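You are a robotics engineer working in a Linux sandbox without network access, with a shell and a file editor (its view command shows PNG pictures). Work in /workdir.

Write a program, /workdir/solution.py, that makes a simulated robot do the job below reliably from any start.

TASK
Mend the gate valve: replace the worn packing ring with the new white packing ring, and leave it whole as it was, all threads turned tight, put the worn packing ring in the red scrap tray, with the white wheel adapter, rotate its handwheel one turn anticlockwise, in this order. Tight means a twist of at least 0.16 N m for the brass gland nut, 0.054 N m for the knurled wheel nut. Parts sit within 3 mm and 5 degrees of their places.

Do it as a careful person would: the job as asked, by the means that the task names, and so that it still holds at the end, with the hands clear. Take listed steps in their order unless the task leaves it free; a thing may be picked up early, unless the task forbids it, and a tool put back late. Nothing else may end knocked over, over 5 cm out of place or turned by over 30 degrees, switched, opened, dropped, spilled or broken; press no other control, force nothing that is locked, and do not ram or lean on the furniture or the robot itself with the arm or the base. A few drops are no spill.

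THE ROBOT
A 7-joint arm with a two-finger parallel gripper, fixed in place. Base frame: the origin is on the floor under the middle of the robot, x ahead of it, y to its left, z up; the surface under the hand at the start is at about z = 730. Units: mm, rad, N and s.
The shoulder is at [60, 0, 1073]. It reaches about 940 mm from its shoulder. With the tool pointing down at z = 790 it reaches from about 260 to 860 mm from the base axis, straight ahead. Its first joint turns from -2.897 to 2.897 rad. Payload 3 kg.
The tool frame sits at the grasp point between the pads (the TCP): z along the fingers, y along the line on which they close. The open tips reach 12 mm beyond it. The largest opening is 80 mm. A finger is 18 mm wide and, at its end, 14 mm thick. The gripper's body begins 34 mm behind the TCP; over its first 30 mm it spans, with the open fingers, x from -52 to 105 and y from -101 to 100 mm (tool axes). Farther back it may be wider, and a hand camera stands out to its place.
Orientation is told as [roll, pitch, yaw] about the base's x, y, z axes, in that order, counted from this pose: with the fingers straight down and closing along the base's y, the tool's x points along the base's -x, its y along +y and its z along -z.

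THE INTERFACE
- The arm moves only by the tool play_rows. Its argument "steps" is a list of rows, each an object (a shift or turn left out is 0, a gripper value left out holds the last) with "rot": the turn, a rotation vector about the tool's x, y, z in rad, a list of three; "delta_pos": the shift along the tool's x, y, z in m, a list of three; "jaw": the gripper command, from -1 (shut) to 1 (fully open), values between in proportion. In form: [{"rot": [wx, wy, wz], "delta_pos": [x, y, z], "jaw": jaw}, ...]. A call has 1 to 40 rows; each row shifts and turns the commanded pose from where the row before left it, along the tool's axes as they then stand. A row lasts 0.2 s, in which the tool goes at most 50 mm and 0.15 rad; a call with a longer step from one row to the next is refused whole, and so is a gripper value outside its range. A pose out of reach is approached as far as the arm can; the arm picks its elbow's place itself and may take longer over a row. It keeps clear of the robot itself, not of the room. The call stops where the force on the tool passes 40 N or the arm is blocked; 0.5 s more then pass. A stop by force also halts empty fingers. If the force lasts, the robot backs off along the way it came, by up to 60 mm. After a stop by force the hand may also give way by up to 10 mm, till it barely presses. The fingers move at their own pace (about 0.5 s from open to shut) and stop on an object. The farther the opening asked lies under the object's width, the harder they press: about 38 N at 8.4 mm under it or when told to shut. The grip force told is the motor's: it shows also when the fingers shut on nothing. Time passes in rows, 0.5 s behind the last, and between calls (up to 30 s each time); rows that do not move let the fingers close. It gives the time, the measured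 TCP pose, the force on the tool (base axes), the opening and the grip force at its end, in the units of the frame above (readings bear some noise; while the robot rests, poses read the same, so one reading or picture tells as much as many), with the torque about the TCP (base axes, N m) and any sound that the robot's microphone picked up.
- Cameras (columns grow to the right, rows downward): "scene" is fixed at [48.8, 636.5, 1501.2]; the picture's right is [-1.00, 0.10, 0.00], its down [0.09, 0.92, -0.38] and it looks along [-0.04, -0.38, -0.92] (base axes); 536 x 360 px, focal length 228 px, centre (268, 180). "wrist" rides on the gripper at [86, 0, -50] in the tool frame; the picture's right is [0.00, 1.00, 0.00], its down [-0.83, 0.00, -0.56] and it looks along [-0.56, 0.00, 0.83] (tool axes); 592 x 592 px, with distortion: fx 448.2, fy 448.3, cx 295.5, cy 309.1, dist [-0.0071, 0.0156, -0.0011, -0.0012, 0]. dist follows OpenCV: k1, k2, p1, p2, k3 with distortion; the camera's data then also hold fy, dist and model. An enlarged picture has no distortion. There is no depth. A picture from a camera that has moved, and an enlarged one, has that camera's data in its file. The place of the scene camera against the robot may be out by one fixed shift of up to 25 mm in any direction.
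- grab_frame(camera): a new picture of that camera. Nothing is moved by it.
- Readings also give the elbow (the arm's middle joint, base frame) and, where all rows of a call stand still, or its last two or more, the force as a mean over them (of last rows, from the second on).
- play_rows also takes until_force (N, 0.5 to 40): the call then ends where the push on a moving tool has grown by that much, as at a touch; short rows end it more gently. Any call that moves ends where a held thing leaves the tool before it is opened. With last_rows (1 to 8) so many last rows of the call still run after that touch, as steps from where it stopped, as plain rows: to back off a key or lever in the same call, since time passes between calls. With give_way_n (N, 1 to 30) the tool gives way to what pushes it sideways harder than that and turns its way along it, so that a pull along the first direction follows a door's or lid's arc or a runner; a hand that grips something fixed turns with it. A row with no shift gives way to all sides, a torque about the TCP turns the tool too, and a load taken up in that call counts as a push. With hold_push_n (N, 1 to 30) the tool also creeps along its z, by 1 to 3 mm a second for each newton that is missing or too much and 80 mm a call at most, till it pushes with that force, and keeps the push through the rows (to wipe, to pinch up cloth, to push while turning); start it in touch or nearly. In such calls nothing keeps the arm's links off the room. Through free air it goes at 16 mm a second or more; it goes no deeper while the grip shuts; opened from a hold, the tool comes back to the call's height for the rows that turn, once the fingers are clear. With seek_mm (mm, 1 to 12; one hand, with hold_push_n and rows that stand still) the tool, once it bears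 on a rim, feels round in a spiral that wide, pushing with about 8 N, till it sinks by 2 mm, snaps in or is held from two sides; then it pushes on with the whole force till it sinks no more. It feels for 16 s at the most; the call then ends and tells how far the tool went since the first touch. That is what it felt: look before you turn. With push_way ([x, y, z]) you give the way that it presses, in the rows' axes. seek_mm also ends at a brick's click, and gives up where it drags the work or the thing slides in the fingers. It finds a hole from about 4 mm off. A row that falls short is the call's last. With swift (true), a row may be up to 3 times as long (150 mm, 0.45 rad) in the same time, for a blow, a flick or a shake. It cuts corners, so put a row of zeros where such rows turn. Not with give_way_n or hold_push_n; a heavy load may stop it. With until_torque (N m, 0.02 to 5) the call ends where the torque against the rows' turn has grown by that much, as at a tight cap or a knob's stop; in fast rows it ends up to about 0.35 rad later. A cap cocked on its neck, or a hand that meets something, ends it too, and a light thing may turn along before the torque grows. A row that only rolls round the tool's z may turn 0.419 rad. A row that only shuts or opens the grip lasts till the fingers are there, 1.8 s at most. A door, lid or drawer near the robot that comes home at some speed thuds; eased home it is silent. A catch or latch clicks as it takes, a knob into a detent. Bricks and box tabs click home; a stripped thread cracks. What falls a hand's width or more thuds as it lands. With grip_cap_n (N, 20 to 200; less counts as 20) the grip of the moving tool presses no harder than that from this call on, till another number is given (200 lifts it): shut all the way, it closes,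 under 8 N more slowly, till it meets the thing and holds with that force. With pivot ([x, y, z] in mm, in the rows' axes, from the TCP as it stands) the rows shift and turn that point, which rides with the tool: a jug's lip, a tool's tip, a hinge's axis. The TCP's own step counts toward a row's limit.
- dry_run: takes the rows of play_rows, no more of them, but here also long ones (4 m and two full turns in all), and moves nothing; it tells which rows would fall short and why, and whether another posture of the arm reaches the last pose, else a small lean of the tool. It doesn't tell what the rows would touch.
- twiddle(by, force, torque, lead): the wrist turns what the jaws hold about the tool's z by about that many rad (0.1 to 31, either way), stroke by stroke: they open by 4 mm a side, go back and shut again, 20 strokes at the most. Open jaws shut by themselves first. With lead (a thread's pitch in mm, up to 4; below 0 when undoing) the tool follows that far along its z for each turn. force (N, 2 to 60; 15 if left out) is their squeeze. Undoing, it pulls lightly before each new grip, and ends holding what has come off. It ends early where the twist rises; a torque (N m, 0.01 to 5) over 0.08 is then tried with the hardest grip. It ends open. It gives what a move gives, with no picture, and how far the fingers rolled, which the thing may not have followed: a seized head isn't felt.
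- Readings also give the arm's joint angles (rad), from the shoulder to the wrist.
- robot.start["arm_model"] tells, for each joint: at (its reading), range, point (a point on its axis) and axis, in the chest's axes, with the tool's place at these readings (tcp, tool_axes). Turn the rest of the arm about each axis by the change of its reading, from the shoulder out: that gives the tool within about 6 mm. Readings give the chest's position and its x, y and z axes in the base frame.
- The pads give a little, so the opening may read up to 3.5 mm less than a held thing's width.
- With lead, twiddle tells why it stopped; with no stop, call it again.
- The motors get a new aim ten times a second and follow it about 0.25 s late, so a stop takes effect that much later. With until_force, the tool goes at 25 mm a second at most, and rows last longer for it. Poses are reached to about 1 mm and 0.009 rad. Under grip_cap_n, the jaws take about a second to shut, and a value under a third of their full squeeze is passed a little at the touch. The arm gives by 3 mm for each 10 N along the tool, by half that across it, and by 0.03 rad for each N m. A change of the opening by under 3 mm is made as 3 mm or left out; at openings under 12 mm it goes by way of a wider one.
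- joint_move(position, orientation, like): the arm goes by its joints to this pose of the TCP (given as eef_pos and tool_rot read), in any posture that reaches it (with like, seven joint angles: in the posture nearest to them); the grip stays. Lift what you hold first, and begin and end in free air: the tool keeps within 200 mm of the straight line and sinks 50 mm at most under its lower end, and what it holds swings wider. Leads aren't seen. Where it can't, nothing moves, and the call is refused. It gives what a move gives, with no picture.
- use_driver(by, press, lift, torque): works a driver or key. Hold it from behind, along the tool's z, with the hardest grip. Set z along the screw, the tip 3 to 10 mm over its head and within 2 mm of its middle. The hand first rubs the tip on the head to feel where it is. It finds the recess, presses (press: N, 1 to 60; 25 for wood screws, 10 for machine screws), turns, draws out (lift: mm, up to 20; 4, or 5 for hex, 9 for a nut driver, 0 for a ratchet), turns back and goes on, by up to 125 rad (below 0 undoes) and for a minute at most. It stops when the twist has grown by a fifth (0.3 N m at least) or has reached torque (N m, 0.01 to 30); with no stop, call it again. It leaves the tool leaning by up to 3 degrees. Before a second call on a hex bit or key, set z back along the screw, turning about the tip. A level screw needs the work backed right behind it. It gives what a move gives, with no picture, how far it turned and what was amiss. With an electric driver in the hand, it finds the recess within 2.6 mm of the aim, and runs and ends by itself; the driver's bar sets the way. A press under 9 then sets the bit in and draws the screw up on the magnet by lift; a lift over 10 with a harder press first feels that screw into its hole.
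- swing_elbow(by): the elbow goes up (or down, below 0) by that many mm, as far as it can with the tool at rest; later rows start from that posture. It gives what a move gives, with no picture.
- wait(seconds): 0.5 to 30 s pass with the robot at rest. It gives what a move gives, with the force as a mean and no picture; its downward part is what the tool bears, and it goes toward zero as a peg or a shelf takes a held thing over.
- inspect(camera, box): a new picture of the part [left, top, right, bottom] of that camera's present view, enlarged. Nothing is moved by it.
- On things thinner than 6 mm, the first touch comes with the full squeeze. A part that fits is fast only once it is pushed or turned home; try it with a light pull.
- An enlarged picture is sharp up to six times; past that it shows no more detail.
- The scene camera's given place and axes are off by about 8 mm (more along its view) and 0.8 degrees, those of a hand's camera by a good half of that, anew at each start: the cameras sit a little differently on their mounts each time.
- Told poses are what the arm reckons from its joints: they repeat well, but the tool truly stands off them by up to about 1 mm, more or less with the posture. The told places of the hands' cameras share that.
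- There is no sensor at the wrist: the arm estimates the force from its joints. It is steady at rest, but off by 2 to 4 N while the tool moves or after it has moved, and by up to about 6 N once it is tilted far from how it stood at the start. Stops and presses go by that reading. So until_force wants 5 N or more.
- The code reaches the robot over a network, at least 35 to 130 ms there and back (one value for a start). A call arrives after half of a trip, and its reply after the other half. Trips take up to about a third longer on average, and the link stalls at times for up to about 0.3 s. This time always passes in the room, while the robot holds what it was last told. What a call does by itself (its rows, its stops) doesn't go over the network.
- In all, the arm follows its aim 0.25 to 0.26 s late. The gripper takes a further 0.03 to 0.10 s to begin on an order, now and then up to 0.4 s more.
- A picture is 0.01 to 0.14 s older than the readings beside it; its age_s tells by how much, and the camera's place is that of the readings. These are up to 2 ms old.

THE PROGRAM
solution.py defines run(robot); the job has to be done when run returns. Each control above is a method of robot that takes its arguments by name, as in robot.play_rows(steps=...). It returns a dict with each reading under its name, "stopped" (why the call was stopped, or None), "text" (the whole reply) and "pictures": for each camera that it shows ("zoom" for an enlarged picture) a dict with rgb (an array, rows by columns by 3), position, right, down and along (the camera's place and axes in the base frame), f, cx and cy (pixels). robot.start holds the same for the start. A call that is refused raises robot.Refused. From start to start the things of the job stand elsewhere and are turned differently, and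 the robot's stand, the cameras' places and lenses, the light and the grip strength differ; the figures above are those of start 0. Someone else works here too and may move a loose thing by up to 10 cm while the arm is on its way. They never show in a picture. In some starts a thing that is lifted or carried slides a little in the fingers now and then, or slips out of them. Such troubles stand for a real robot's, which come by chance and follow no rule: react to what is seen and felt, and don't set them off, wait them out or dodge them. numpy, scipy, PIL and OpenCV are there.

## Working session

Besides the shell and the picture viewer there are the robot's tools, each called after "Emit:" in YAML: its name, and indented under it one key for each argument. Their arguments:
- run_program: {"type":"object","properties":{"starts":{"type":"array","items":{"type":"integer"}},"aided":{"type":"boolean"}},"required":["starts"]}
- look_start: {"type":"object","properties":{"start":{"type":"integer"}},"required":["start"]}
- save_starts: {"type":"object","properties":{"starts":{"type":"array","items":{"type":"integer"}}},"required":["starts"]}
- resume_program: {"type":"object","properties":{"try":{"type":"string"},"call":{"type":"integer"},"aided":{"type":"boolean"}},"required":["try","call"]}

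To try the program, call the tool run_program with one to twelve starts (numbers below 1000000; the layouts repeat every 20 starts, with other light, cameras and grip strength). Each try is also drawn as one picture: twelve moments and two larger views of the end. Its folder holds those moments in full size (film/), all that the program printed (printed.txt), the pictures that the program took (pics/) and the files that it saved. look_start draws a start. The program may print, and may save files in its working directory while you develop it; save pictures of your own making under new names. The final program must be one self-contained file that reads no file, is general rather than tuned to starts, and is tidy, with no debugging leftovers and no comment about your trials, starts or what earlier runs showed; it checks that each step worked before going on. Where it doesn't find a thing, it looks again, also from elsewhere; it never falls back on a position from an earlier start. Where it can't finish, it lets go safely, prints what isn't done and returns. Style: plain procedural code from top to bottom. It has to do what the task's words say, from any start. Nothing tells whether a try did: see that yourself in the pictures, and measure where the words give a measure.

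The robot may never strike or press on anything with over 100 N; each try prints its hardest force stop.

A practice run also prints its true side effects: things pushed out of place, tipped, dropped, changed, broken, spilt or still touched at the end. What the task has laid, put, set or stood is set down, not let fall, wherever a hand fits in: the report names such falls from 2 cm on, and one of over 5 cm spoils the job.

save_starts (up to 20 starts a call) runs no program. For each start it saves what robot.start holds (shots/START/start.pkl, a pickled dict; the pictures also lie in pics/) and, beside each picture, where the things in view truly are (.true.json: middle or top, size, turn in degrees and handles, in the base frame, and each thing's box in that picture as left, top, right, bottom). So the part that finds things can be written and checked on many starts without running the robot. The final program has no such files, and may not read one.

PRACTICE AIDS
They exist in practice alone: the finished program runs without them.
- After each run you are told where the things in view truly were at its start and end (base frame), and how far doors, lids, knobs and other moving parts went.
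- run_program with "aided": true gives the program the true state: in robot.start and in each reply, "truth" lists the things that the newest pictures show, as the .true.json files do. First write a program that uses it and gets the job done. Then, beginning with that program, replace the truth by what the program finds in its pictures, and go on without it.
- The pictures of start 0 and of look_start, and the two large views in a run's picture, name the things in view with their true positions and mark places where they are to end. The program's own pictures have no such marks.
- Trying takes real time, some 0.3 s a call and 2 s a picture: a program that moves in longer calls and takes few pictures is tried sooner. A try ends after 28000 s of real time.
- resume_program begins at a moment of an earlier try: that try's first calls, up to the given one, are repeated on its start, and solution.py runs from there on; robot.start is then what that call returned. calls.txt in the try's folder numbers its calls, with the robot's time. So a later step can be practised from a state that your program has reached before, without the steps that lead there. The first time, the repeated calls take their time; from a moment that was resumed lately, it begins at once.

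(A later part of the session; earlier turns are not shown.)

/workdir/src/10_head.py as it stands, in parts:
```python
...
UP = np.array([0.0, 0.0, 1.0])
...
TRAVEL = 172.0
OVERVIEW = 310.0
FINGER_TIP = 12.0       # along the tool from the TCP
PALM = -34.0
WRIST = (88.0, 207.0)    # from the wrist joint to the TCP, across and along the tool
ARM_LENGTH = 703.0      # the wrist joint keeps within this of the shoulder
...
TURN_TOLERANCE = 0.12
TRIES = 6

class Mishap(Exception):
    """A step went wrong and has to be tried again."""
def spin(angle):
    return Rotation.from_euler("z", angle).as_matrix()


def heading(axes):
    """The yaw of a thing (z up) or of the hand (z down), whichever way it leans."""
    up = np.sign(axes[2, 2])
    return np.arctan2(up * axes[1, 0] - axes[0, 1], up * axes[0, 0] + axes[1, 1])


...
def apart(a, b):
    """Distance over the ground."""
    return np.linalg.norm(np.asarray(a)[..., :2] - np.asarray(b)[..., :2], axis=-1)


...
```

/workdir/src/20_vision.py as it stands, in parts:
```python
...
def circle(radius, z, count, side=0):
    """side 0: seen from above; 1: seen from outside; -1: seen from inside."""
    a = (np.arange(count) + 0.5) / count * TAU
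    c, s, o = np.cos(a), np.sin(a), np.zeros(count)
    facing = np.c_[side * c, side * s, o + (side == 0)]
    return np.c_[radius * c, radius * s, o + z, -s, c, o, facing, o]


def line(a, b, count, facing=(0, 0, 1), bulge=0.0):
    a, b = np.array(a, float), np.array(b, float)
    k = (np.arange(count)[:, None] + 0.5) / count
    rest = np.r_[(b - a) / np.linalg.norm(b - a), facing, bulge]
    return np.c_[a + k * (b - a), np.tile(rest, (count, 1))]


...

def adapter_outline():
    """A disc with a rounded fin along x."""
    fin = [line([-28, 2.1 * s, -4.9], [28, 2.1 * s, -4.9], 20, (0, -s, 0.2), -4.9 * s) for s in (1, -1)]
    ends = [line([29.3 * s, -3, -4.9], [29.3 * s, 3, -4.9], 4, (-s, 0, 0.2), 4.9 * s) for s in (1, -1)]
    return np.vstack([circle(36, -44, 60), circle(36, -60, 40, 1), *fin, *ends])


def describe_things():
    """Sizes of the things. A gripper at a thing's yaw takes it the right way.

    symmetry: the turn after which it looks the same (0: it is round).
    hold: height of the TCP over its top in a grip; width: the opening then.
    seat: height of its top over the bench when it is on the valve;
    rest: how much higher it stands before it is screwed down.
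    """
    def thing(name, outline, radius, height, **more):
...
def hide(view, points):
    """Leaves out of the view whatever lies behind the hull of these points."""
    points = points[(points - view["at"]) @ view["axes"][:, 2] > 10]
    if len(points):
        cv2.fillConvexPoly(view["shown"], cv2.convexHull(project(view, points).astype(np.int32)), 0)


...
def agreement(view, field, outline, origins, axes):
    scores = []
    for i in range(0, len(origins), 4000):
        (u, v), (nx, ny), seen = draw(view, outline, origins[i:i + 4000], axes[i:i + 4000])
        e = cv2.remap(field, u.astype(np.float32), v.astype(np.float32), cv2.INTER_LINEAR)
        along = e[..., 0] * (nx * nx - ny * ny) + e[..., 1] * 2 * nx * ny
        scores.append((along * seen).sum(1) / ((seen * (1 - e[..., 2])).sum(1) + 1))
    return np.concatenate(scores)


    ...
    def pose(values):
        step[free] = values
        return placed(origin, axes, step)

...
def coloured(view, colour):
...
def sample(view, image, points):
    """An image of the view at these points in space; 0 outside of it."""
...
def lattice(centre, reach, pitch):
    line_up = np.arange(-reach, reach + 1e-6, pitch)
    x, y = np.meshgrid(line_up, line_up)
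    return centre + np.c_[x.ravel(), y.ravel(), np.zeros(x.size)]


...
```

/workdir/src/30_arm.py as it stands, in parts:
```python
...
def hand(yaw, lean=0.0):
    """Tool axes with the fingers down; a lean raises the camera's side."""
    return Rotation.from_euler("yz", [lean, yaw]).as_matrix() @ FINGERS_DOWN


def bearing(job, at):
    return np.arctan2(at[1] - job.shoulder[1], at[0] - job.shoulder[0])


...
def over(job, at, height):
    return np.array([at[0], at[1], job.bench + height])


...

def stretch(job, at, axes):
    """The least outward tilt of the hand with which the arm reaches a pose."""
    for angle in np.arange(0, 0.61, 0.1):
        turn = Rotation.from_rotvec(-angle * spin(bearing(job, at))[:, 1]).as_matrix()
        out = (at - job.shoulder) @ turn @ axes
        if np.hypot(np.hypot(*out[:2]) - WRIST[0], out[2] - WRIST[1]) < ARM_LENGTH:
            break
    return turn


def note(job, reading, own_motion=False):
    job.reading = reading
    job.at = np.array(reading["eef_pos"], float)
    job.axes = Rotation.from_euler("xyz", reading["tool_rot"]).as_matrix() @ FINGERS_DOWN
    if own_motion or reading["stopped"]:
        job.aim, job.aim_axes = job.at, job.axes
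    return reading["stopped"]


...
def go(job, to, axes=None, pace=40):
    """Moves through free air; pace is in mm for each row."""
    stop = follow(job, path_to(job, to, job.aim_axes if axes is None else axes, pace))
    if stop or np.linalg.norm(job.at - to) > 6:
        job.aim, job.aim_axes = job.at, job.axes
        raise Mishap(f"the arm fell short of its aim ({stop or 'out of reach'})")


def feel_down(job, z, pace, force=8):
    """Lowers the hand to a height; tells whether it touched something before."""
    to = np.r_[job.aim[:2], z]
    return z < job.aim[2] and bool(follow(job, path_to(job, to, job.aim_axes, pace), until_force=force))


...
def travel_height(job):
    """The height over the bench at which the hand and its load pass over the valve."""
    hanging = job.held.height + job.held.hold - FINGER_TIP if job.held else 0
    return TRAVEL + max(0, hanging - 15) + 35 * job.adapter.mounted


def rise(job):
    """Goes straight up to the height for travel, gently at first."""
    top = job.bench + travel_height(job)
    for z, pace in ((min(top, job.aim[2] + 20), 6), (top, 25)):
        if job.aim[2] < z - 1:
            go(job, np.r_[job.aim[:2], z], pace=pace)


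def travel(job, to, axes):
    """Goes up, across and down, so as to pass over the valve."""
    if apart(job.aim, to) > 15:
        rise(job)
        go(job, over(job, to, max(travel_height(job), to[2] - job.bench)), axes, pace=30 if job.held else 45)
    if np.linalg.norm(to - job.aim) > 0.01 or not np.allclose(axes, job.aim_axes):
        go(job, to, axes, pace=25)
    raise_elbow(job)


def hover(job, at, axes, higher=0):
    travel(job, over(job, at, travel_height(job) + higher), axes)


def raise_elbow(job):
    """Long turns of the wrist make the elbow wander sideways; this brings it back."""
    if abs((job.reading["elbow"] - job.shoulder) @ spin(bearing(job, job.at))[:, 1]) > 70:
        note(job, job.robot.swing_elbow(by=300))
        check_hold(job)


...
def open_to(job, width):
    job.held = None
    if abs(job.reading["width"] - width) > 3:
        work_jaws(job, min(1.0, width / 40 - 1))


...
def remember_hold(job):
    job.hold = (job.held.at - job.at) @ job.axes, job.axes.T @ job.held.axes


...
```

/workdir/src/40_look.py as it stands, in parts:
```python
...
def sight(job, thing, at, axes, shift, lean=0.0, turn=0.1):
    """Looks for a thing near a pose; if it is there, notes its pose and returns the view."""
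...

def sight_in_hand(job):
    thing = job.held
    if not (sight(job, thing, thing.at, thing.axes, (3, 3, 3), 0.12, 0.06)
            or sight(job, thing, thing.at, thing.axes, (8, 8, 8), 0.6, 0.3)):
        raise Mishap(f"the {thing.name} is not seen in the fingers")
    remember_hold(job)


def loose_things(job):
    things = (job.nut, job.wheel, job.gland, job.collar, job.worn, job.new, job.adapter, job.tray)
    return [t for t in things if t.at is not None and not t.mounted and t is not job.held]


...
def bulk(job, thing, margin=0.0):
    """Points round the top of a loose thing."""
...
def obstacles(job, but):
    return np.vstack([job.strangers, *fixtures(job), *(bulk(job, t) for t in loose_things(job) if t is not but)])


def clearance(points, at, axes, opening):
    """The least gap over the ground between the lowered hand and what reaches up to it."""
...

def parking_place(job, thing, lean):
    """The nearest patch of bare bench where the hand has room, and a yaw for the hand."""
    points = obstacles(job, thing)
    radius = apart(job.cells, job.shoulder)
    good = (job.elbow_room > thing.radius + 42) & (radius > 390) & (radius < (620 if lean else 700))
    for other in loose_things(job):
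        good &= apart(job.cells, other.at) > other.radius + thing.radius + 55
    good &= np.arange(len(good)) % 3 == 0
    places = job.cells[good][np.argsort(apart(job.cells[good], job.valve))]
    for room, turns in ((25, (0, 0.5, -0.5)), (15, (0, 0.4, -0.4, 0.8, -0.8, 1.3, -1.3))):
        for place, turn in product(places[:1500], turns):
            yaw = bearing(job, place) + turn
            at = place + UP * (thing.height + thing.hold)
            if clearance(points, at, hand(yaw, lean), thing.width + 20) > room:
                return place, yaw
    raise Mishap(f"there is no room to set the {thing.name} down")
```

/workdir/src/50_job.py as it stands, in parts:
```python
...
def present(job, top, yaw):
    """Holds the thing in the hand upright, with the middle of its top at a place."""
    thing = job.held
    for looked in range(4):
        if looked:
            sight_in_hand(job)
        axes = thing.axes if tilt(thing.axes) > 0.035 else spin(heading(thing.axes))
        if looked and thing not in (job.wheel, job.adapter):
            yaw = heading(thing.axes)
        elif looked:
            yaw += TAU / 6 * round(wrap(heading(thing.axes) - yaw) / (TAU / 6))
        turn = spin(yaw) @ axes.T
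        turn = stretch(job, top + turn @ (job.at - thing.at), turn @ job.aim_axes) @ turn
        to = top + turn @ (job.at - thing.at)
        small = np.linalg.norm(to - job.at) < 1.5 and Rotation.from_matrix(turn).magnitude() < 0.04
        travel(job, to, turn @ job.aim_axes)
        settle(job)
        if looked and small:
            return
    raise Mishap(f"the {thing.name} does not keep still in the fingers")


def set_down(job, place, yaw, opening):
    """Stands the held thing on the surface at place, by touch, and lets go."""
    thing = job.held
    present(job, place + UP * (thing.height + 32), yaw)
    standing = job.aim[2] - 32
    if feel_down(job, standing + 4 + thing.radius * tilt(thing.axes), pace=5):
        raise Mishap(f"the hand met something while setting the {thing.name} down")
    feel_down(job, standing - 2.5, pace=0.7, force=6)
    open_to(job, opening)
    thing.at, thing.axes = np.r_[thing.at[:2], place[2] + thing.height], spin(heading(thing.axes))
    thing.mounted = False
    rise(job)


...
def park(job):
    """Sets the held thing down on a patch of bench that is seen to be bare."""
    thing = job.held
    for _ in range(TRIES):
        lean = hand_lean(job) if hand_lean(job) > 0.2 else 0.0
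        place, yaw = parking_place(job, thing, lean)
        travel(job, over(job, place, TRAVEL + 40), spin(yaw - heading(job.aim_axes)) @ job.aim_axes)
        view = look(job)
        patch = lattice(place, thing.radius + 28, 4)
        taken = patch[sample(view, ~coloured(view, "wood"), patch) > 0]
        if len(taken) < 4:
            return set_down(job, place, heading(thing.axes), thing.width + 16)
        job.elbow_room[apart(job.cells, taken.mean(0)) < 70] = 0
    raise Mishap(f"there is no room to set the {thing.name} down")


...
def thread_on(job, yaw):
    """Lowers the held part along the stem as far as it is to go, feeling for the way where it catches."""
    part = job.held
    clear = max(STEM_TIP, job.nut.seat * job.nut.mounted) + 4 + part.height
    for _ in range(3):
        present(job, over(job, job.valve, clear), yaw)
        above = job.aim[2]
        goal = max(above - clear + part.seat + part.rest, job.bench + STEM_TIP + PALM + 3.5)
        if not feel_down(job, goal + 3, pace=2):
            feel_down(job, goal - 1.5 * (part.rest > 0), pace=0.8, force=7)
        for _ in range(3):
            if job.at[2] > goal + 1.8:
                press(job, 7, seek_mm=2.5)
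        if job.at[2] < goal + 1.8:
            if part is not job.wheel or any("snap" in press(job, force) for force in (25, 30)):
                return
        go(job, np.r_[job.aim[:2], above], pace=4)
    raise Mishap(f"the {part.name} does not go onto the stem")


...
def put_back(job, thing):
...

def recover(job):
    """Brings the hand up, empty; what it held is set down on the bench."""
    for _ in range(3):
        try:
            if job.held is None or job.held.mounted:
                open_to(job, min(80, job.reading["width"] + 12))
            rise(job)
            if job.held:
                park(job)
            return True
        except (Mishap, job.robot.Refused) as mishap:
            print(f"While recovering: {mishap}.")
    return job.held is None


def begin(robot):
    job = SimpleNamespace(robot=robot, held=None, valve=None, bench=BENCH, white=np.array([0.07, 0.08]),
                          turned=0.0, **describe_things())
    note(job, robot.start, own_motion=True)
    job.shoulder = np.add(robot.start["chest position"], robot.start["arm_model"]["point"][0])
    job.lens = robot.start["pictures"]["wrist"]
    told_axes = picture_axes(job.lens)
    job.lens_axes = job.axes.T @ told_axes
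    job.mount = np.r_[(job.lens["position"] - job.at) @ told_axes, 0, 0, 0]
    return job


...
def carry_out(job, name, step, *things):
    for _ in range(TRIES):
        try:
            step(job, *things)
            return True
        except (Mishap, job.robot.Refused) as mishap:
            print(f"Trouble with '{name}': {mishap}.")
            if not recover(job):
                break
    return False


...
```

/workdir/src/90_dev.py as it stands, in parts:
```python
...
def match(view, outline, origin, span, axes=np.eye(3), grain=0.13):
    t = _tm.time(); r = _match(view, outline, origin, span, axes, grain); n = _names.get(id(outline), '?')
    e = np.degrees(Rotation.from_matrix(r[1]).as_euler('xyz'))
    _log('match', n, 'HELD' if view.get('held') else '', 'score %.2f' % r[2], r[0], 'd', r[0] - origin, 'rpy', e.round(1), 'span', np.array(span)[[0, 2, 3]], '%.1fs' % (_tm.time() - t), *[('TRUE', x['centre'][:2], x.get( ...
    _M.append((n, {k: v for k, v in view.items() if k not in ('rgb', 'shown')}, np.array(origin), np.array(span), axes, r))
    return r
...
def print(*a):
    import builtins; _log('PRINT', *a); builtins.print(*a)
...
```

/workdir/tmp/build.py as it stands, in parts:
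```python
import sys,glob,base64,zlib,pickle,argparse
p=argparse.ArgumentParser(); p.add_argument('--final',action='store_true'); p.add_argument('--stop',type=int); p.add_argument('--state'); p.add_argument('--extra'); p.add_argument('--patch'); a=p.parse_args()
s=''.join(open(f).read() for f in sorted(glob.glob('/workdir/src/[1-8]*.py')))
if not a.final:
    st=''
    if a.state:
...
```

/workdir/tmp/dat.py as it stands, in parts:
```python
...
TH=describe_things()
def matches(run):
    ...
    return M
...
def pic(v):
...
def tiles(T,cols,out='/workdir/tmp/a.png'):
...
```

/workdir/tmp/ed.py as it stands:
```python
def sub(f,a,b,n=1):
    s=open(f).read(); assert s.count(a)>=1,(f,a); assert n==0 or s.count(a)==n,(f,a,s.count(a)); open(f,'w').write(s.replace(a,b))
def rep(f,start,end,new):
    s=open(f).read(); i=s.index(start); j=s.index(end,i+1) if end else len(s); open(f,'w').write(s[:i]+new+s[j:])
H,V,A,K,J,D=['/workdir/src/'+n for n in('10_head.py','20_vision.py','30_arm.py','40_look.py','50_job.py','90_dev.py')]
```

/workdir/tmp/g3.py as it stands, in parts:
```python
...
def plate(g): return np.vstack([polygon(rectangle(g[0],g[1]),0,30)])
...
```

View /workdir/tmp/a.png

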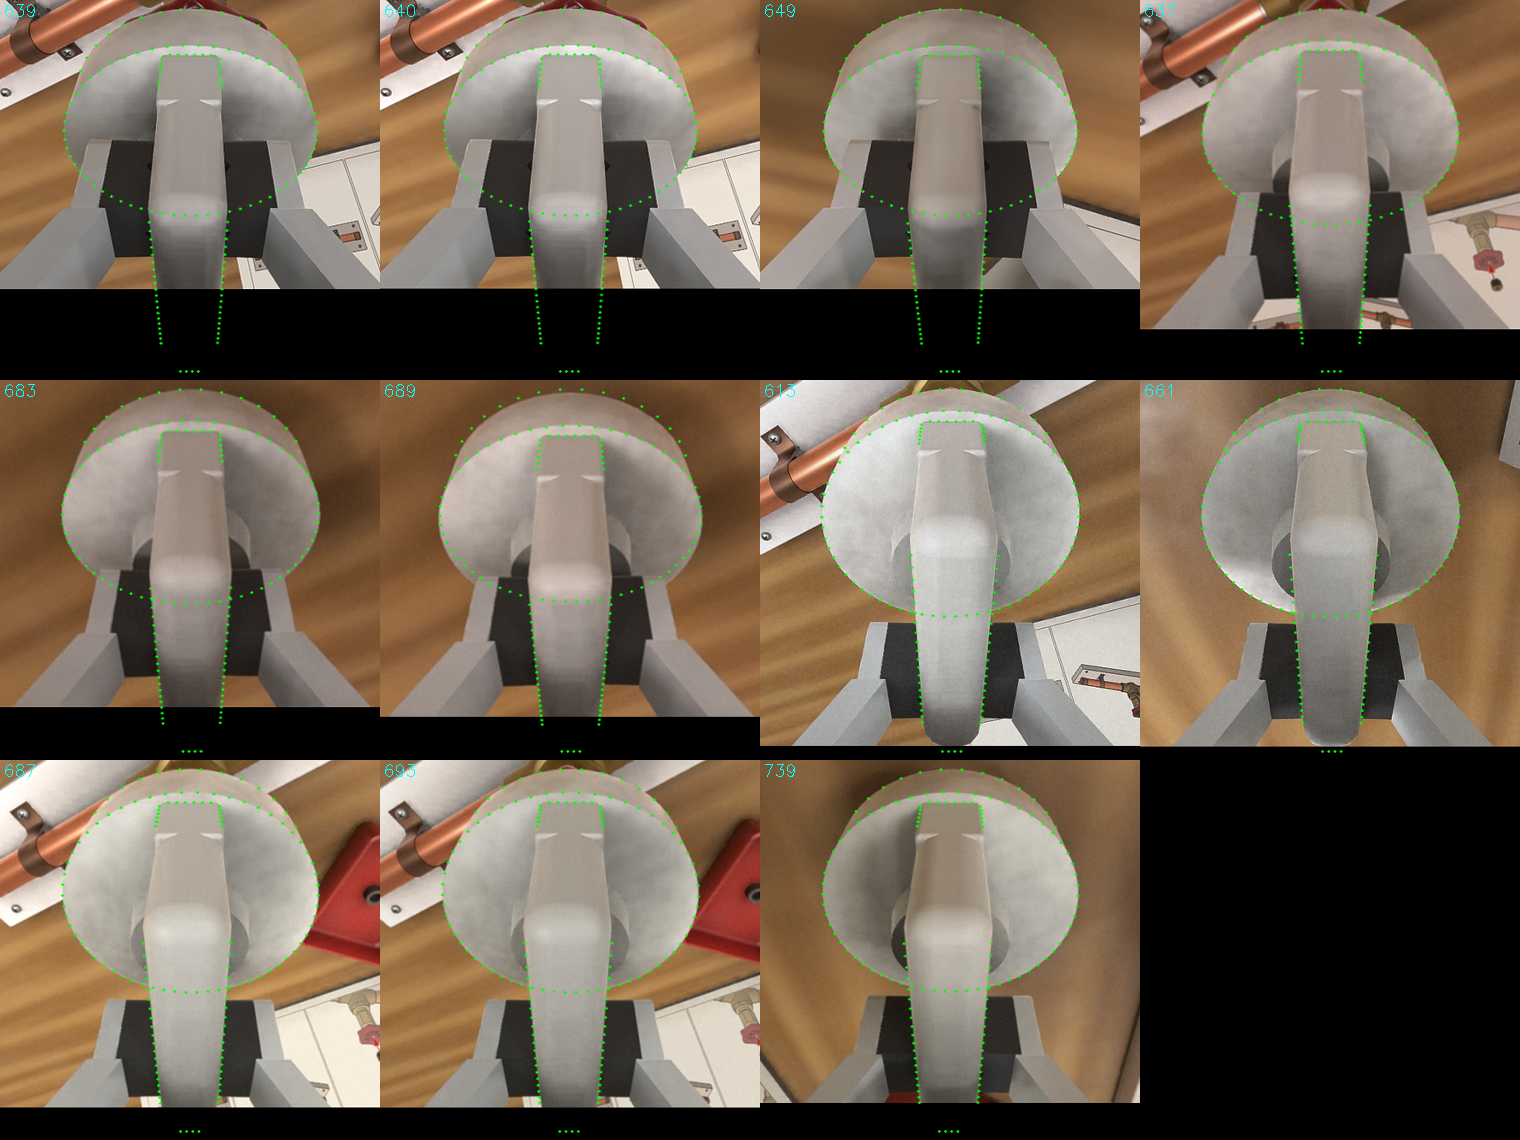

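```bash
cd /workdir && cat > tmp/p1.py <<'EOF'
exec(open('/workdir/tmp/ed.py').read())
rep(V,'def adapter_outline','def describe_things','''def adapter_outline():
    """A disc with a rounded fin along x."""
    edges = [circle(36, -44, 60), circle(36, -60, 40, 1)]
    for s in (1, -1):
        edges += [line([-28, 2.1 * s, -4.9], [28, 2.1 * s, -4.9], 20, (0, -s, 0.2), -4.9 * s),
                  line([29.3 * s, -3, -4.9], [29.3 * s, 3, -4.9], 4, (-s, 0, 0.2), 4.9 * s),
                  line([33.84 * s, -6, -43], [33.84 * s, 6, -43], 6, (s, 0, 0))]
        edges += [line([33.39 * s, y, -43], [33.39 * s, y, -31], 6, (s, 0, -0.3)) for y in (6.94, -6.94)]
    return np.vstack(edges)


''')
sub(V,'''        e = cv2.remap(field, u.astype(np.float32), v.astype(np.float32), cv2.INTER_LINEAR)
        along = e[..., 0] * (nx * nx - ny * ny) + e[..., 1] * 2 * nx * ny
        scores.append((along * seen).sum(1) / ((seen * (1 - e[..., 2])).sum(1) + 1))
''','''        e = cv2.remap(field, u.astype(np.float32), v.astype(np.float32), cv2.INTER_LINEAR, borderValue=(0, 0, 1))
        along = e[..., 0] * (nx * nx - ny * ny) + e[..., 1] * 2 * nx * ny
        count = np.maximum((seen * (1 - e[..., 2])).sum(1), 0.75 * seen.sum(1))
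        scores.append((along * seen).sum(1) / (count + 1))
''')
EOF
python3 tmp/p1.py; cat > tmp/t1.py <<'EOF'
exec(open('/workdir/tmp/dat.py').read())
for r in sorted(glob.glob('runs/029_*')):
    M=[m for m in matches(r[5:]) if m[0]=='adapter' and m[1]['held']]
    for m in M[:4]:
        v=pic(m[1]); t=[x for x in v['truth'] if 'adapter' in x['name']][0]
        out=[]
        for lean in (.03,.12):
            o,R,s=match(v,TH['adapter'].outline,m[2],[3,3,5,lean,lean,.06],m[4],.35)
            out.append('%.2f %s %s'%(s,(o-np.r_[t['centre'][:2],t['foot_top_z'][1]]).round(1),np.degrees(Rotation.from_matrix(R).as_euler('xyz'))[:2].round(1)))
        print(r[-7:],v['call'],'old %.2f'%m[5][2],*out,'tilt',t['tilt'])
EOF
python3 tmp/t1.py
```

```text
start20 613 old 0.79 0.81 [0.5 0.4 0.4] [0.1 0. ] 0.80 [0.5 0.4 0.4] [0.1 0. ] tilt 0
start20 661 old 0.80 0.79 [0.9 0.4 0.7] [ 0.4 -0. ] 0.80 [0.9 0.4 0.7] [0.4 0. ] tilt 1
start21 639 old 0.49 0.62 [-0.1  0.8  1. ] [-0.7 -0.1] 0.61 [-0.1  0.8  1. ] [-0.7 -0.1] tilt 1
start21 640 old 0.49 0.65 [0.1 0.8 0.9] [-0.7  0.1] 0.64 [0.  0.8 0.9] [-0.7  0. ] tilt 1
start21 649 old 0.53 0.68 [0.2 0.2 1.2] [-0.5  0.2] 0.69 [0.2 0.3 1.2] [-0.7  0.1] tilt 0
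start21 685 old 0.57 0.73 [0.7 0.1 0.7] [ 0.2 -0.1] 0.73 [0.7 0.  0.7] [ 0.2 -0.2] tilt 0
start22 657 old 0.69 0.78 [-0.   0.5  1.3] [0.3 0.1] 0.78 [-0.   0.5  1.3] [0.3 0.1] tilt 0
start22 703 old 0.71 0.81 [-1.1 -0.5  0.6] [-0.2 -0.5] 0.81 [-1.2 -0.5  0.6] [-0.1 -0.5] tilt 1
start23 687 old 0.80 0.81 [-0.4  0.   0.7] [-0.1  0.1] 0.81 [-0.4 -0.   0.7] [-0.1  0.1] tilt 0
start23 693 old 0.79 0.80 [-0.3 -0.2  1.5] [-0.1  0.2] 0.80 [-0.3 -0.2  1.5] [-0.1  0.2] tilt 0
start23 739 old 0.86 0.88 [ 0.  -0.7  0.7] [ 0.1 -0.4] 0.88 [ 0.  -0.6  0.7] [ 0.1 -0.4] tilt 0
start24 689 old 0.62 0.72 [0.3 0.  1.4] [0.4 0.2] 0.72 [0.2 0.  1.4] [0.4 0.2] tilt 0
start24 695 old 0.60 0.71 [ 0.4 -0.6  1.3] [0.3 0.2] 0.71 [ 0.4 -0.6  1.3] [0.3 0.2] tilt 0
start24 743 old 0.63 0.75 [ 0.9 -0.   0.9] [0.1 0.7] 0.75 [ 0.9 -0.   0.9] [0.1 0.6] tilt 1
start25 680 old 0.54 0.76 [-0.7  0.3  0.8] [0.3 0. ] 0.76 [-0.8  0.3  0.8] [ 0.3 -0. ] tilt 0
start25 686 old 0.54 0.76 [-0.3  0.4  1. ] [-0.1 -0.1] 0.76 [-0.3  0.4  1. ] [-0.1 -0.1] tilt 0
start25 760 old 0.55 0.74 [-0.8  0.9  1.5] [ 0.2 -0.3] 0.75 [-0.8  0.9  1.5] [ 0.2 -0.3] tilt 0
start25 766 old 0.55 0.74 [-0.8  0.6  1. ] [ 0.2 -0.2] 0.74 [-0.8  0.6  1. ] [ 0.2 -0.2] tilt 0
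start26 639 old 0.59 0.70 [ 0.1 -0.3 -0.1] [-0.3  0.2] 0.70 [ 0.1 -0.3 -0.1] [-0.3  0.2] tilt 0
start26 645 old 0.59 0.71 [-0.1 -1.1  0.1] [ 0.3 -0.3] 0.72 [ 0.7 -1.  -0.7] [0.3 0.5] tilt 1
start26 690 old 0.65 0.79 [ 0.3 -1.1  0.9] [ 0.1 -0.1] 0.79 [ 0.3 -1.1  0.9] [ 0.1 -0.1] tilt 0
start27 660 old 0.68 0.74 [ 0.  -0.5  0.2] [-0.2 -0.1] 0.74 [ 0.1 -0.5  0.2] [-0.2 -0.1] tilt 0
start27 707 old 0.67 0.75 [0.5 0.1 0.5] [-0.1 -0.2] 0.75 [0.5 0.1 0.6] [-0.1 -0.2] tilt 0
start29 637 old 0.65 0.69 [ 0.9  0.  -0.1] [0.  0.6] 0.69 [ 0.9  0.  -0.1] [0.1 0.6] tilt 0
start29 683 old 0.67 0.75 [ 0.5  0.4 -0.1] [0.2 0.3] 0.75 [ 0.5  0.5 -0. ] [0.2 0.3] tilt 0
start29 689 old 0.66 0.75 [0.1 0.3 0.2] [0.1 0.3] 0.74 [ 0.5  0.3 -0.1] [0.2 0.7] tilt 0
start29 695 old 0.68 0.75 [-1.  -0.2 -3.6] [ 0.1 -3.3] 0.76 [-1.7 -0.3 -3. ] [ 0.  -3.9] tilt 4
start30 677 old 0.61 0.68 [-1.  -0.2  1. ] [-0.4 -0.5] 0.69 [-1.  -0.3  1. ] [-0.3 -0.4] tilt 0
start30 680 old 0.63 0.72 [-0.2 -0.5  0.4] [-0.3 -0.1] 0.71 [-0.5 -0.7  0.7] [-0.2 -0.5] tilt 0
start30 724 old 0.66 0.75 [ 0.4 -0.6  1.1] [ 0.1 -0.1] 0.75 [ 0.4 -0.7  1.1] [ 0.  -0.1] tilt 0
start30 730 old 0.66 0.74 [-0.2 -1.4  0.4] [-0.  -0.2] 0.74 [-0.2 -1.4  0.4] [-0.  -0.2] tilt 0
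start36 637 old 0.80 0.80 [0.1 0.2 0.5] [-0.2 -0.3] 0.80 [0.1 0.2 0.5] [-0.2 -0.3] tilt 0
start36 643 old 0.80 0.79 [-0.6  0.4  0.3] [-0.2 -0.4] 0.79 [-0.6  0.4  0.3] [-0.2 -0.4] tilt 0
start36 693 old 0.81 0.80 [0.  0.2 0.8] [-0.2 -0.1] 0.80 [0.  0.2 0.8] [-0.2 -0.1] tilt 0
```

```bash
cd /workdir && cat > tmp/p2.py <<'EOF'
exec(open('/workdir/tmp/ed.py').read())
rep(K,'def sight_in_hand','def loose_things','''def sight_in_hand(job):
    """Tells whether the held thing is seen, and notes how it sits in the fingers."""
    thing = job.held
    view = (sight(job, thing, thing.at, thing.axes, (3, 3, 5), 0.12, 0.06)
            or sight(job, thing, thing.at, thing.axes, (8, 8, 8), 0.6, 0.3))
    remember_hold(job)
    return view is not None


''')
sub(J,'''    """Holds the thing in the hand upright, with the middle of its top at a place."""
    thing = job.held
    for looked in range(4):
        if looked:
            sight_in_hand(job)
''','''    """Holds the thing upright with the middle of its top at a place; tells whether it is seen to be so."""
    thing = job.held
    for looked in range(4):
        if looked and not sight_in_hand(job):
            break
''')
sub(J,'''        if looked and small:
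            return
    raise Mishap(f"the {thing.name} does not keep still in the fingers")
''','''        if looked and small:
            return True
    return False
''')
sub(J,'standing + 4 + thing.radius','standing + 6 + thing.radius')
sub(J,'''        present(job, over(job, job.valve, clear), yaw)
''','''        if not present(job, over(job, job.valve, clear), yaw):
            raise Mishap(f"the {part.name} is not seen to sit still in the fingers")
''')
sub(J,'''        patch = lattice(place, thing.radius + 28, 4)
        taken = patch[sample(view, ~coloured(view, "wood"), patch) > 0]
''','''        rim = bulk(job, thing, 4)
        hide(view, np.vstack([rim, rim - UP * thing.height]))
        patch = lattice(place, thing.radius + 28, 4)
        taken = patch[sample(view, view["shown"] & ~coloured(view, "wood"), patch) > 0]
''')
rep(J,'def recover','def begin','''def recover(job):
    """Brings the hand up, empty; what it held is set down, at the last wherever it is."""
    for attempt in range(4):
        try:
            if job.held and attempt == 3:
                feel_down(job, job.bench, pace=4, force=6)
            if job.held is None or attempt == 3:
                open_to(job, min(80, job.reading["width"] + 12))
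            rise(job)
            if job.held is job.adapter and attempt == 0:
                put_back(job, job.adapter)
            elif job.held:
                park(job)
            return
        except (Mishap, job.robot.Refused) as mishap:
            print(f"While recovering: {mishap}.")


''')
sub(J,'''            if not recover(job):
                break
''','''            recover(job)
''')
sub(H,'TRIES = 6','TRIES = 8')
rep(A,'def travel(job','def hover','''def gates(job, far):
    """The way of a load from the valve to a place: square to the pipe, then clear of the base plate."""
    along, across, _ = (far - job.valve) @ job.plate.axes
    side = np.copysign(60 + job.held.radius, across)
    way = [(0, side, 0)]
    if abs(across) < abs(side) and abs(along) > 100:
        way.append((np.clip(along, -230, 230), side, 0))
    return job.valve + np.array(way) @ job.plate.axes.T


def travel(job, to, axes):
    """Goes up, across and down, so as to pass over the valve."""
    if apart(job.aim, to) > 15:
        rise(job)
        stops = [(to, axes)]
        if job.held and apart(job.aim, job.valve) < 40 < apart(to, job.valve):
            stops = [(gate, job.aim_axes) for gate in gates(job, to)] + stops
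        elif job.held and apart(to, job.valve) < 40 < apart(job.aim, job.valve):
            stops = [(gate, axes) for gate in gates(job, job.aim)[::-1]] + stops
        for at, turned in stops:
            go(job, over(job, at, max(travel_height(job), to[2] - job.bench)), turned, pace=30 if job.held else 45)
    if np.linalg.norm(to - job.aim) > 0.01 or not np.allclose(axes, job.aim_axes):
        go(job, to, axes, pace=25)
    raise_elbow(job)


''')
EOF
python3 tmp/p2.py; grep -n "held.mounted\|\.mounted = " src/*.py; python3 - <<'EOF'
import pickle,glob,zlib,numpy as np
for d in sorted(glob.glob('/workdir/runs/029*'))+sorted(glob.glob('/workdir/runs/030*'))+sorted(glob.glob('/workdir/runs/020*')):
    fs=sorted(glob.glob(d+'/state_*.z'))
    if len(fs)<2: continue
    s=pickle.loads(zlib.decompress(open(fs[min(6,len(fs)-1)],'rb').read()))[2]
    v=s['valve']; pa=s['plate'].axes; sh=s['shoulder']
    f=lambda t: tuple(np.round(((s[t].at-v)@pa)[:2]).astype(int).tolist())
    print(d[-11:],'r %.0f'%np.linalg.norm((v-sh)[:2]),'sh',np.round(((sh-v)@pa)[:2]),*[(t,f(t)) for t in('nut','wheel','gland','collar','worn','new','tray','adapter')])
EOF
```

```text
src/30_arm.py:227:        thing.mounted = apart(thing.at, job.valve) < 10
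src/40_look.py:116:            thing.mounted = False
src/40_look.py:178:        part.at, part.mounted = over(job, job.valve, part.seat), True
src/50_job.py:71:    thing.mounted = False
src/50_job.py:135:    part.mounted = False
src/50_job.py:230:        part.mounted = True
src/50_job.py:278:    adapter.mounted = True
src/50_job.py:283:    adapter.mounted = False
029_start20 r 508 sh [  79. -502.] ('nut', (-51, -111)) ('wheel', (296, 54)) ('gland', (234, -103)) ('collar', (44, -113)) ('worn', (331, -104)) ('new', (-270, 17)) ('tray', (-181, 121)) ('adapter', (128, 175))
029_start21 r 393 sh [  85. -384.] ('nut', (225, 140)) ('wheel', (299, 49)) ('gland', (-248, -98)) ('collar', (-266, 127)) ('worn', (217, 219)) ('new', (-270, 17)) ('tray', (-132, 129)) ('adapter', (68, 100))
029_start22 r 627 sh [ 176. -602.] ('nut', (233, -98)) ('wheel', (308, 20)) ('gland', (319, -82)) ('collar', (-307, -98)) ('worn', (393, -22)) ('new', (-271, 18)) ('tray', (-176, -120)) ('adapter', (186, 142))
029_start23 r 386 sh [ -18. -385.] ('nut', (-201, 139)) ('wheel', (300, -44)) ('gland', (-274, -86)) ('collar', (-276, 139)) ('worn', (279, 112)) ('new', (-270, 18)) ('tray', (-67, 169)) ('adapter', (176, 136))
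029_start24 r 615 sh [ 122. -603.] ('nut', (-85, -105)) ('wheel', (276, -85)) ('gland', (-255, -91)) ('collar', (106, -106)) ('worn', (361, -35)) ('new', (-270, 20)) ('tray', (-321, 127)) ('adapter', (134, 147))
029_start25 r 517 sh [ 128. -501.] ('nut', (75, -108)) ('wheel', (20, 142)) ('gland', (244, -100)) ('collar', (-95, -110)) ('worn', (308, 0)) ('new', (-270, 17)) ('tray', (-137, 159)) ('adapter', (218, 142))
029_start26 r 595 sh [ 225. -551.] ('nut', (244, -94)) ('wheel', (264, 111)) ('gland', (276, 1)) ('collar', (-296, -86)) ('worn', (372, -2)) ('new', (-270, 19)) ('tray', (-52, 143)) ('adapter', (87, 143))
029_start27 r 566 sh [ 114. -554.] ('nut', (-22, -113)) ('wheel', (274, -88)) ('gland', (87, 140)) ('collar', (51, -110)) ('worn', (360, -48)) ('new', (-270, 24)) ('tray', (-93, 159)) ('adapter', (238, 64))
029_start29 r 453 sh [  27. -452.] ('nut', (-33, 152)) ('wheel', (63, 156)) ('gland', (158, 126)) ('collar', (-169, -108)) ('worn', (383, -116)) ('new', (-271, 16)) ('tray', (-165, 129)) ('adapter', (310, 35))
029_start30 r 458 sh [  66. -453.] ('nut', (97, 151)) ('wheel', (192, 154)) ('gland', (-255, -89)) ('collar', (243, -91)) ('worn', (276, 18)) ('new', (-270, 25)) ('tray', (-241, 152)) ('adapter', (-60, 131))
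029_start31 r 485 sh [ 178. -451.] ('nut', (-286, -99)) ('wheel', (309, -78)) ('gland', (276, 18)) ('collar', (-350, -43)) ('worn', (372, -6)) ('new', (-270, 17)) ('tray', (-179, 103)) ('adapter', (293, 142))
029_start36 r 549 sh [ 229. -500.] ('nut', (161, -107)) ('wheel', (147, 151)) ('gland', (-243, -98)) ('collar', (235, -95)) ('worn', (275, 47)) ('new', (-270, 17)) ('tray', (-232, 148)) ('adapter', (-5, 104))
```

```bash
cd /workdir && cat > tmp/p3.py <<'EOF'
exec(open('/workdir/tmp/ed.py').read())
rep(K,'def parking_place',None,'''def parking_place(job, thing, lean):
    """A near patch of bare bench with a free way to it and room for the hand, and a yaw for the hand."""
    points = obstacles(job, thing)
    radius = apart(job.cells, job.shoulder)
    good = (job.elbow_room > thing.radius + 42) & (radius > 370) & (radius < (620 if lean else 700))
    places = job.cells[good][::3]
    across = job.plate.axes[:, 1]
    gate = job.valve + np.outer(np.copysign(GATE + thing.radius, (places - job.valve) @ across), across)
    cost = apart(places, gate)
    ways = gate + np.linspace(0, 1, 30)[:, None, None] * (places - gate)
    for other in loose_things(job):
        cost += 150 * (apart(ways, other.at).min(0) < other.radius + thing.radius + 5)
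        cost[apart(places, other.at) < other.radius + thing.radius + 55] = np.inf
    places = places[np.argsort(cost)[:np.isfinite(cost).sum()]]
    for room, turns in ((25, (0, 0.5, -0.5)), (15, (0, 0.4, -0.4, 0.8, -0.8, 1.3, -1.3))):
        for place, turn in product(places[:1500], turns):
            yaw = bearing(job, place) + turn
            at = place + UP * (thing.height + thing.hold)
            if clearance(points, at, hand(yaw, lean), thing.width + 20) > room:
                return place, yaw
    raise Mishap(f"there is no room to set the {thing.name} down")
''')
sub(A,'np.copysign(60 + job','np.copysign(GATE + job')
sub(H,'OVERVIEW = 310.0\n','OVERVIEW = 310.0\nGATE = 60.0             # a load keeps this far from the middle of the pipe\n')
EOF
python3 tmp/p3.py; python3 tmp/build.py; cat > tmp/t2.py <<'EOF'
exec(open('/workdir/tmp/dat.py').read())
import zlib
T=[]
for d in sorted(glob.glob('/workdir/runs/029*')):
    s=pickle.loads(zlib.decompress(open(d+'/state_01.z','rb').read()))[2]; job=SimpleNamespace(**s)
    n=round(len(job.cells)**.5); im=np.zeros((n,n,3),np.uint8); im[job.elbow_room.reshape(n,n)>0]=(60,90,120); im=cv2.resize(im,None,fx=2,fy=2)
    P=lambda p: tuple(((p[:2]-job.cells[0][:2])/2.5).astype(int).tolist())
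    for p in obstacles(job,None): cv2.circle(im,P(p),1,(200,200,200),-1)
    cv2.circle(im,P(job.shoulder),6,(0,0,255),-1)
    t0=time.time()
    for k in('nut','wheel','gland','collar','worn'):
        t=getattr(job,k); job.held=t; t.mounted=False; pl,yaw=parking_place(job,t,t.lean); t.at=pl+UP*t.height
        w=[job.valve,*gates(job,pl),pl]
        for a,b in zip(w,w[1:]): cv2.line(im,P(a),P(b),(0,255,255),1)
        cv2.circle(im,P(pl),int(t.radius/2.5),(0,255,0),1)
    print('%.1f'%(time.time()-t0),end=' ')
    T.append(im[70:-70,70:-70])
tiles(T,4)
EOF
python3 tmp/t2.py
```

```text
1379 lines
0.3 0.3 Traceback (most recent call last):
  File "/workdir/tmp/t2.py", line 12, in <module>
    t=getattr(job,k); job.held=t; t.mounted=False; pl,yaw=parking_place(job,t,t.lean); t.at=pl+UP*t.height
                                                          ~~~~~~~~~~~~~^^^^^^^^^^^^^^
  File "<string>", line 914, in parking_place
Mishap: there is no room to set the worn packing ring down
```

View /workdir/tmp/a.png

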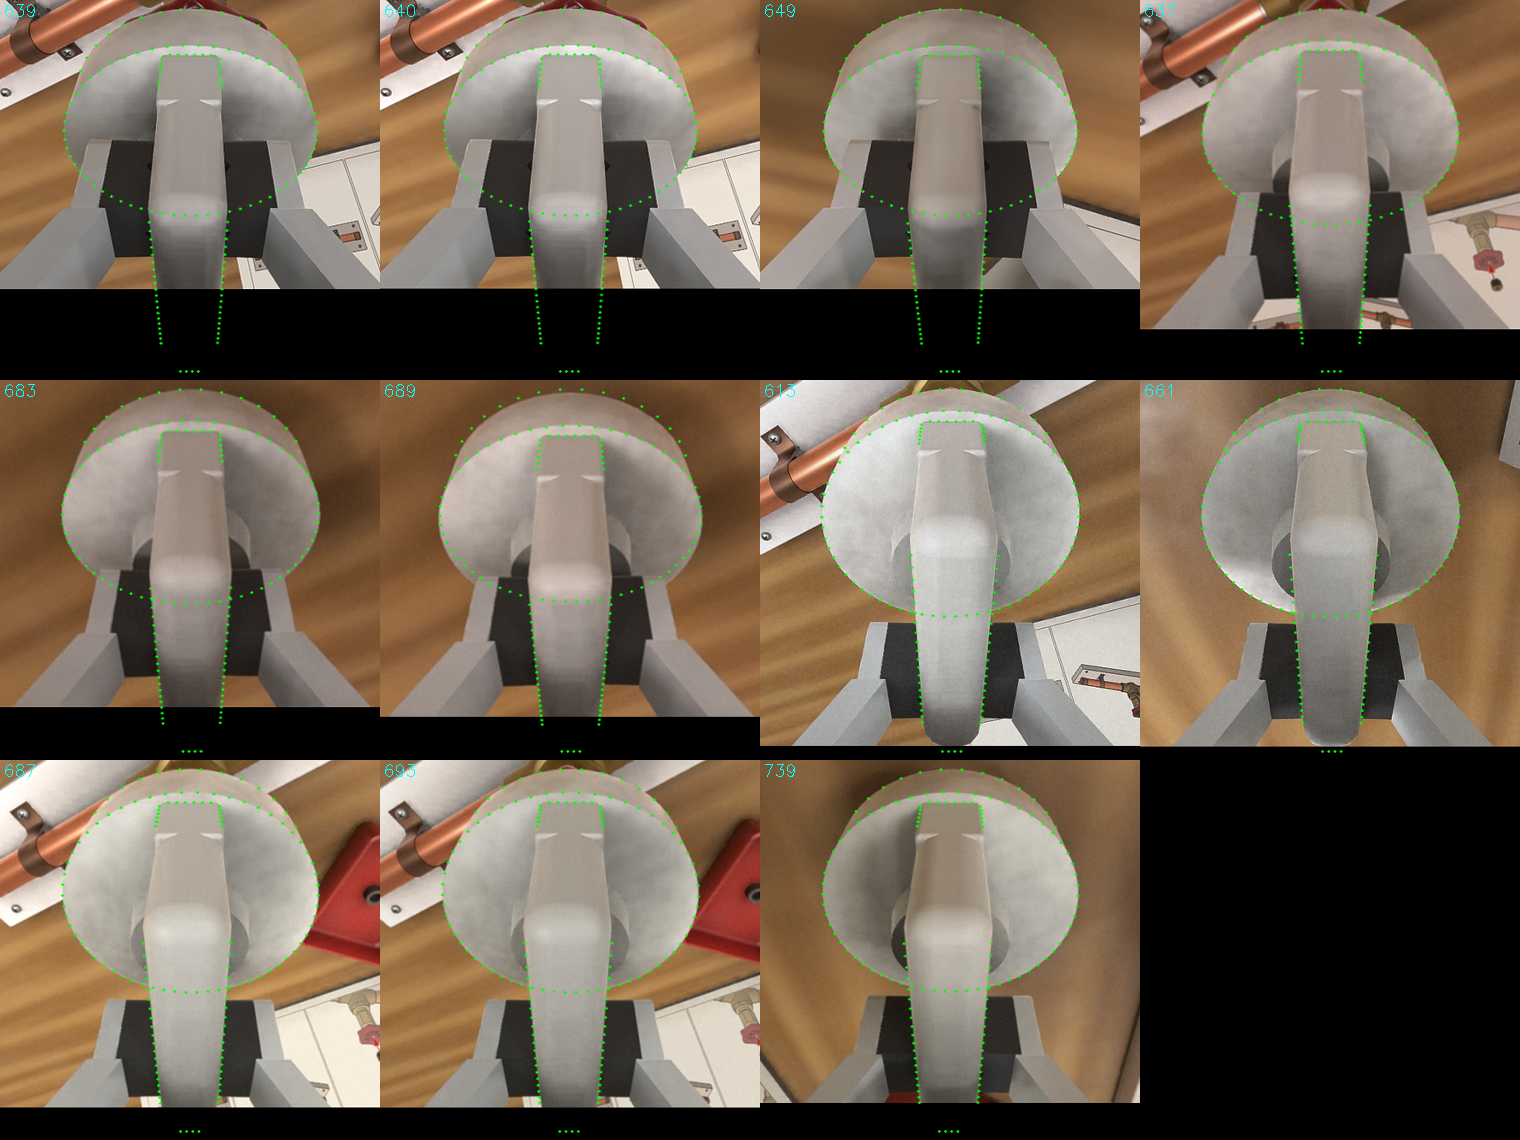

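```bash
cd /workdir && python3 - <<'EOF'
s=open('tmp/t2.py').read()
s=s.replace("t.mounted=False; pl,yaw=parking_place(job,t,t.lean); t.at=pl+UP*t.height","t.mounted=False\n        try: pl,yaw=parking_place(job,t,t.lean)\n        except Mishap as e: print(d,e); continue\n        t.at=pl+UP*t.height")
s=s.replace("    t0=time.time()","    for r in (370,620,700): cv2.circle(im,P(job.shoulder),int(r/2.5),(0,0,160),1)\n    t0=time.time()")
open('tmp/t2.py','w').write(s)
EOF
python3 tmp/t2.py
```

```text
0.3 0.3 /workdir/runs/029_start22 there is no room to set the worn packing ring down
0.1 0.3 0.1 0.2 0.1 0.1 0.4 0.2 0.7 0.1 
```

View /workdir/tmp/a.png

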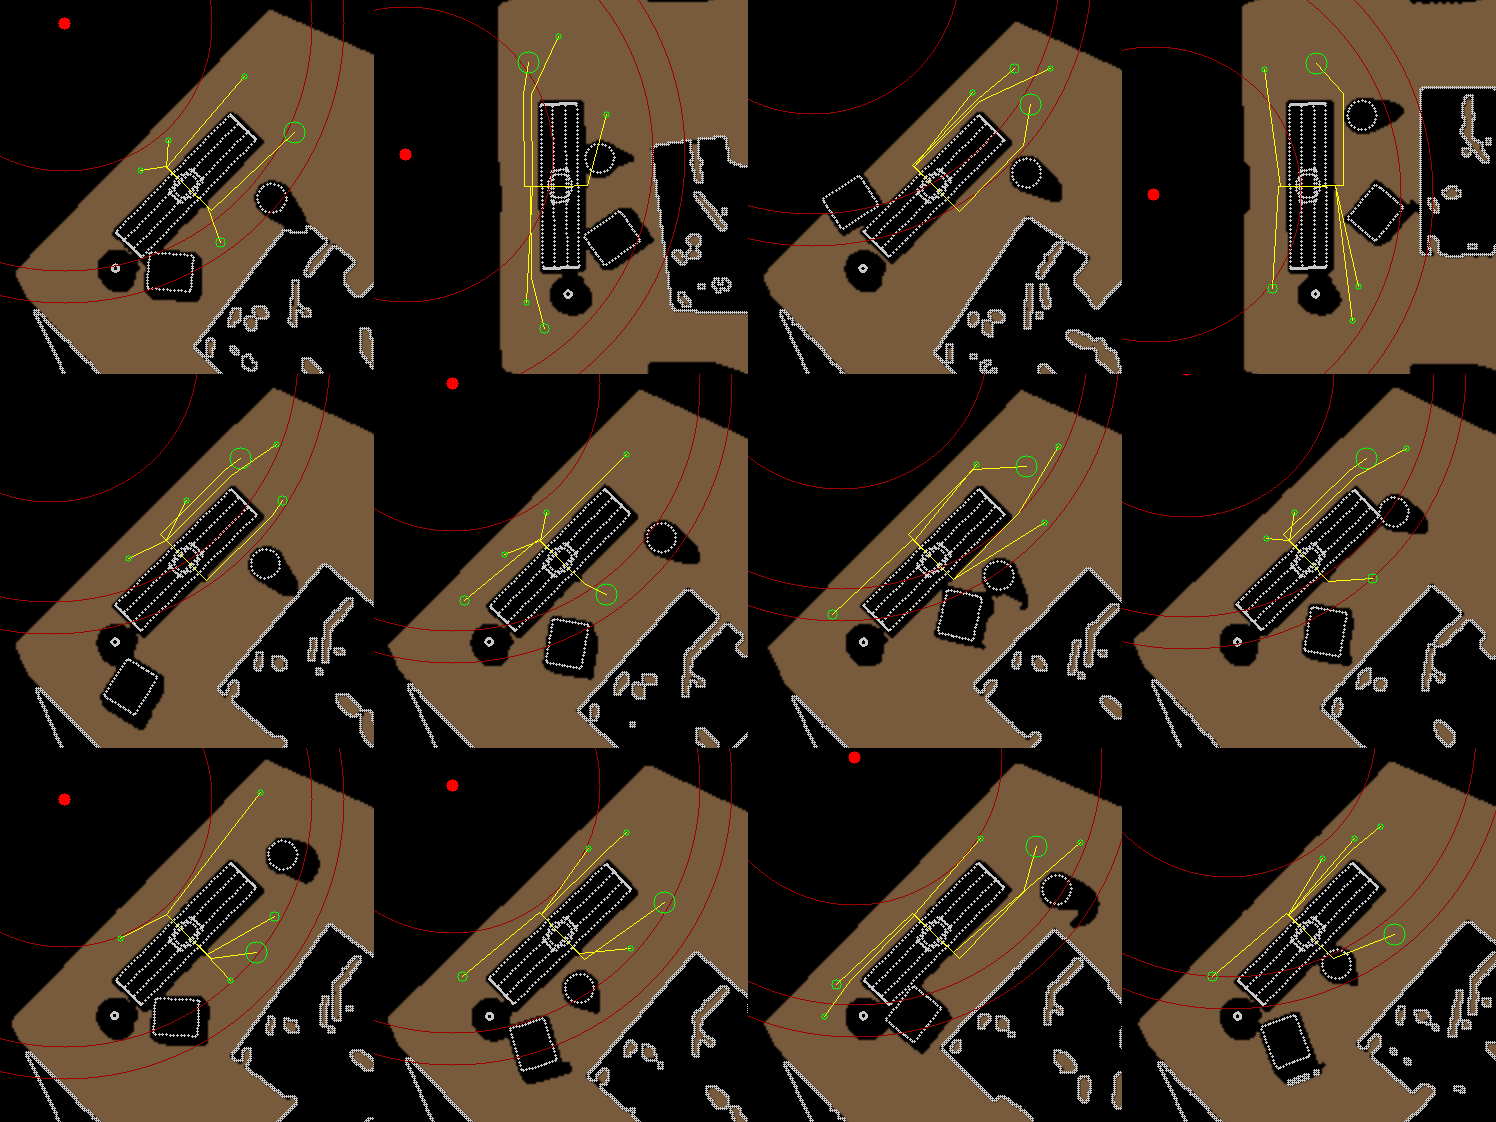

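```bash
cd /workdir && cat > tmp/p4.py <<'EOF'
exec(open('/workdir/tmp/ed.py').read())
sub(K,'''    good = (job.elbow_room > thing.radius + 42) & (radius > 390) & (radius < (620 if lean else 700))
'''.replace('390','370'),'''    good = (job.elbow_room > thing.radius + 32) & (radius > 360) & (radius < 720)
''')
sub(K,'other.radius + thing.radius + 55] = np.inf','other.radius + thing.radius + 48] = np.inf')
sub(K,'''(15, (0, 0.4, -0.4, 0.8, -0.8, 1.3, -1.3))):
        for place, turn in product(places[:1500], turns):
            yaw = bearing(job, place) + turn
            at = place + UP * (thing.height + thing.hold)
            if clearance(points, at, hand(yaw, lean), thing.width + 20) > room:
                return place, yaw
''','''(15, (0, 0.4, -0.4, 0.8, -0.8, 1.3, -1.3, 2.0, 2.8))):
        for place, turn in product(places[:1500], turns):
            axes = hand(bearing(job, place) + turn, lean)
            at = place + UP * (thing.height + thing.hold)
            if reaches(job, at, axes) and clearance(points, at, axes, thing.width + 20) > room:
                return place, heading(axes)
''')
rep(A,'def stretch','def note','''def reaches(job, at, axes):
    out = (at - job.shoulder) @ axes
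    return np.hypot(np.hypot(*out[:2]) - WRIST[0], out[2] - WRIST[1]) < ARM_LENGTH


def stretch(job, at, axes):
    """The least outward tilt of the hand with which the arm reaches a pose."""
    for angle in np.arange(0, 0.61, 0.1):
        turn = Rotation.from_rotvec(-angle * spin(bearing(job, at))[:, 1]).as_matrix()
        if reaches(job, at, turn @ axes):
            break
    return turn


''')
sub(J,'''        patch = lattice(place, thing.radius + 28, 4)
''','''        patch = job.cells[apart(job.cells, place) < thing.radius + 26]
''')
sub(J,'if len(taken) < 4:','if len(taken) < 3:')
EOF
python3 tmp/p4.py; python3 tmp/t2.py
```

```text
0.6 0.3 0.2 0.4 0.4 0.4 0.2 0.2 0.6 0.2 1.6 0.5 
```

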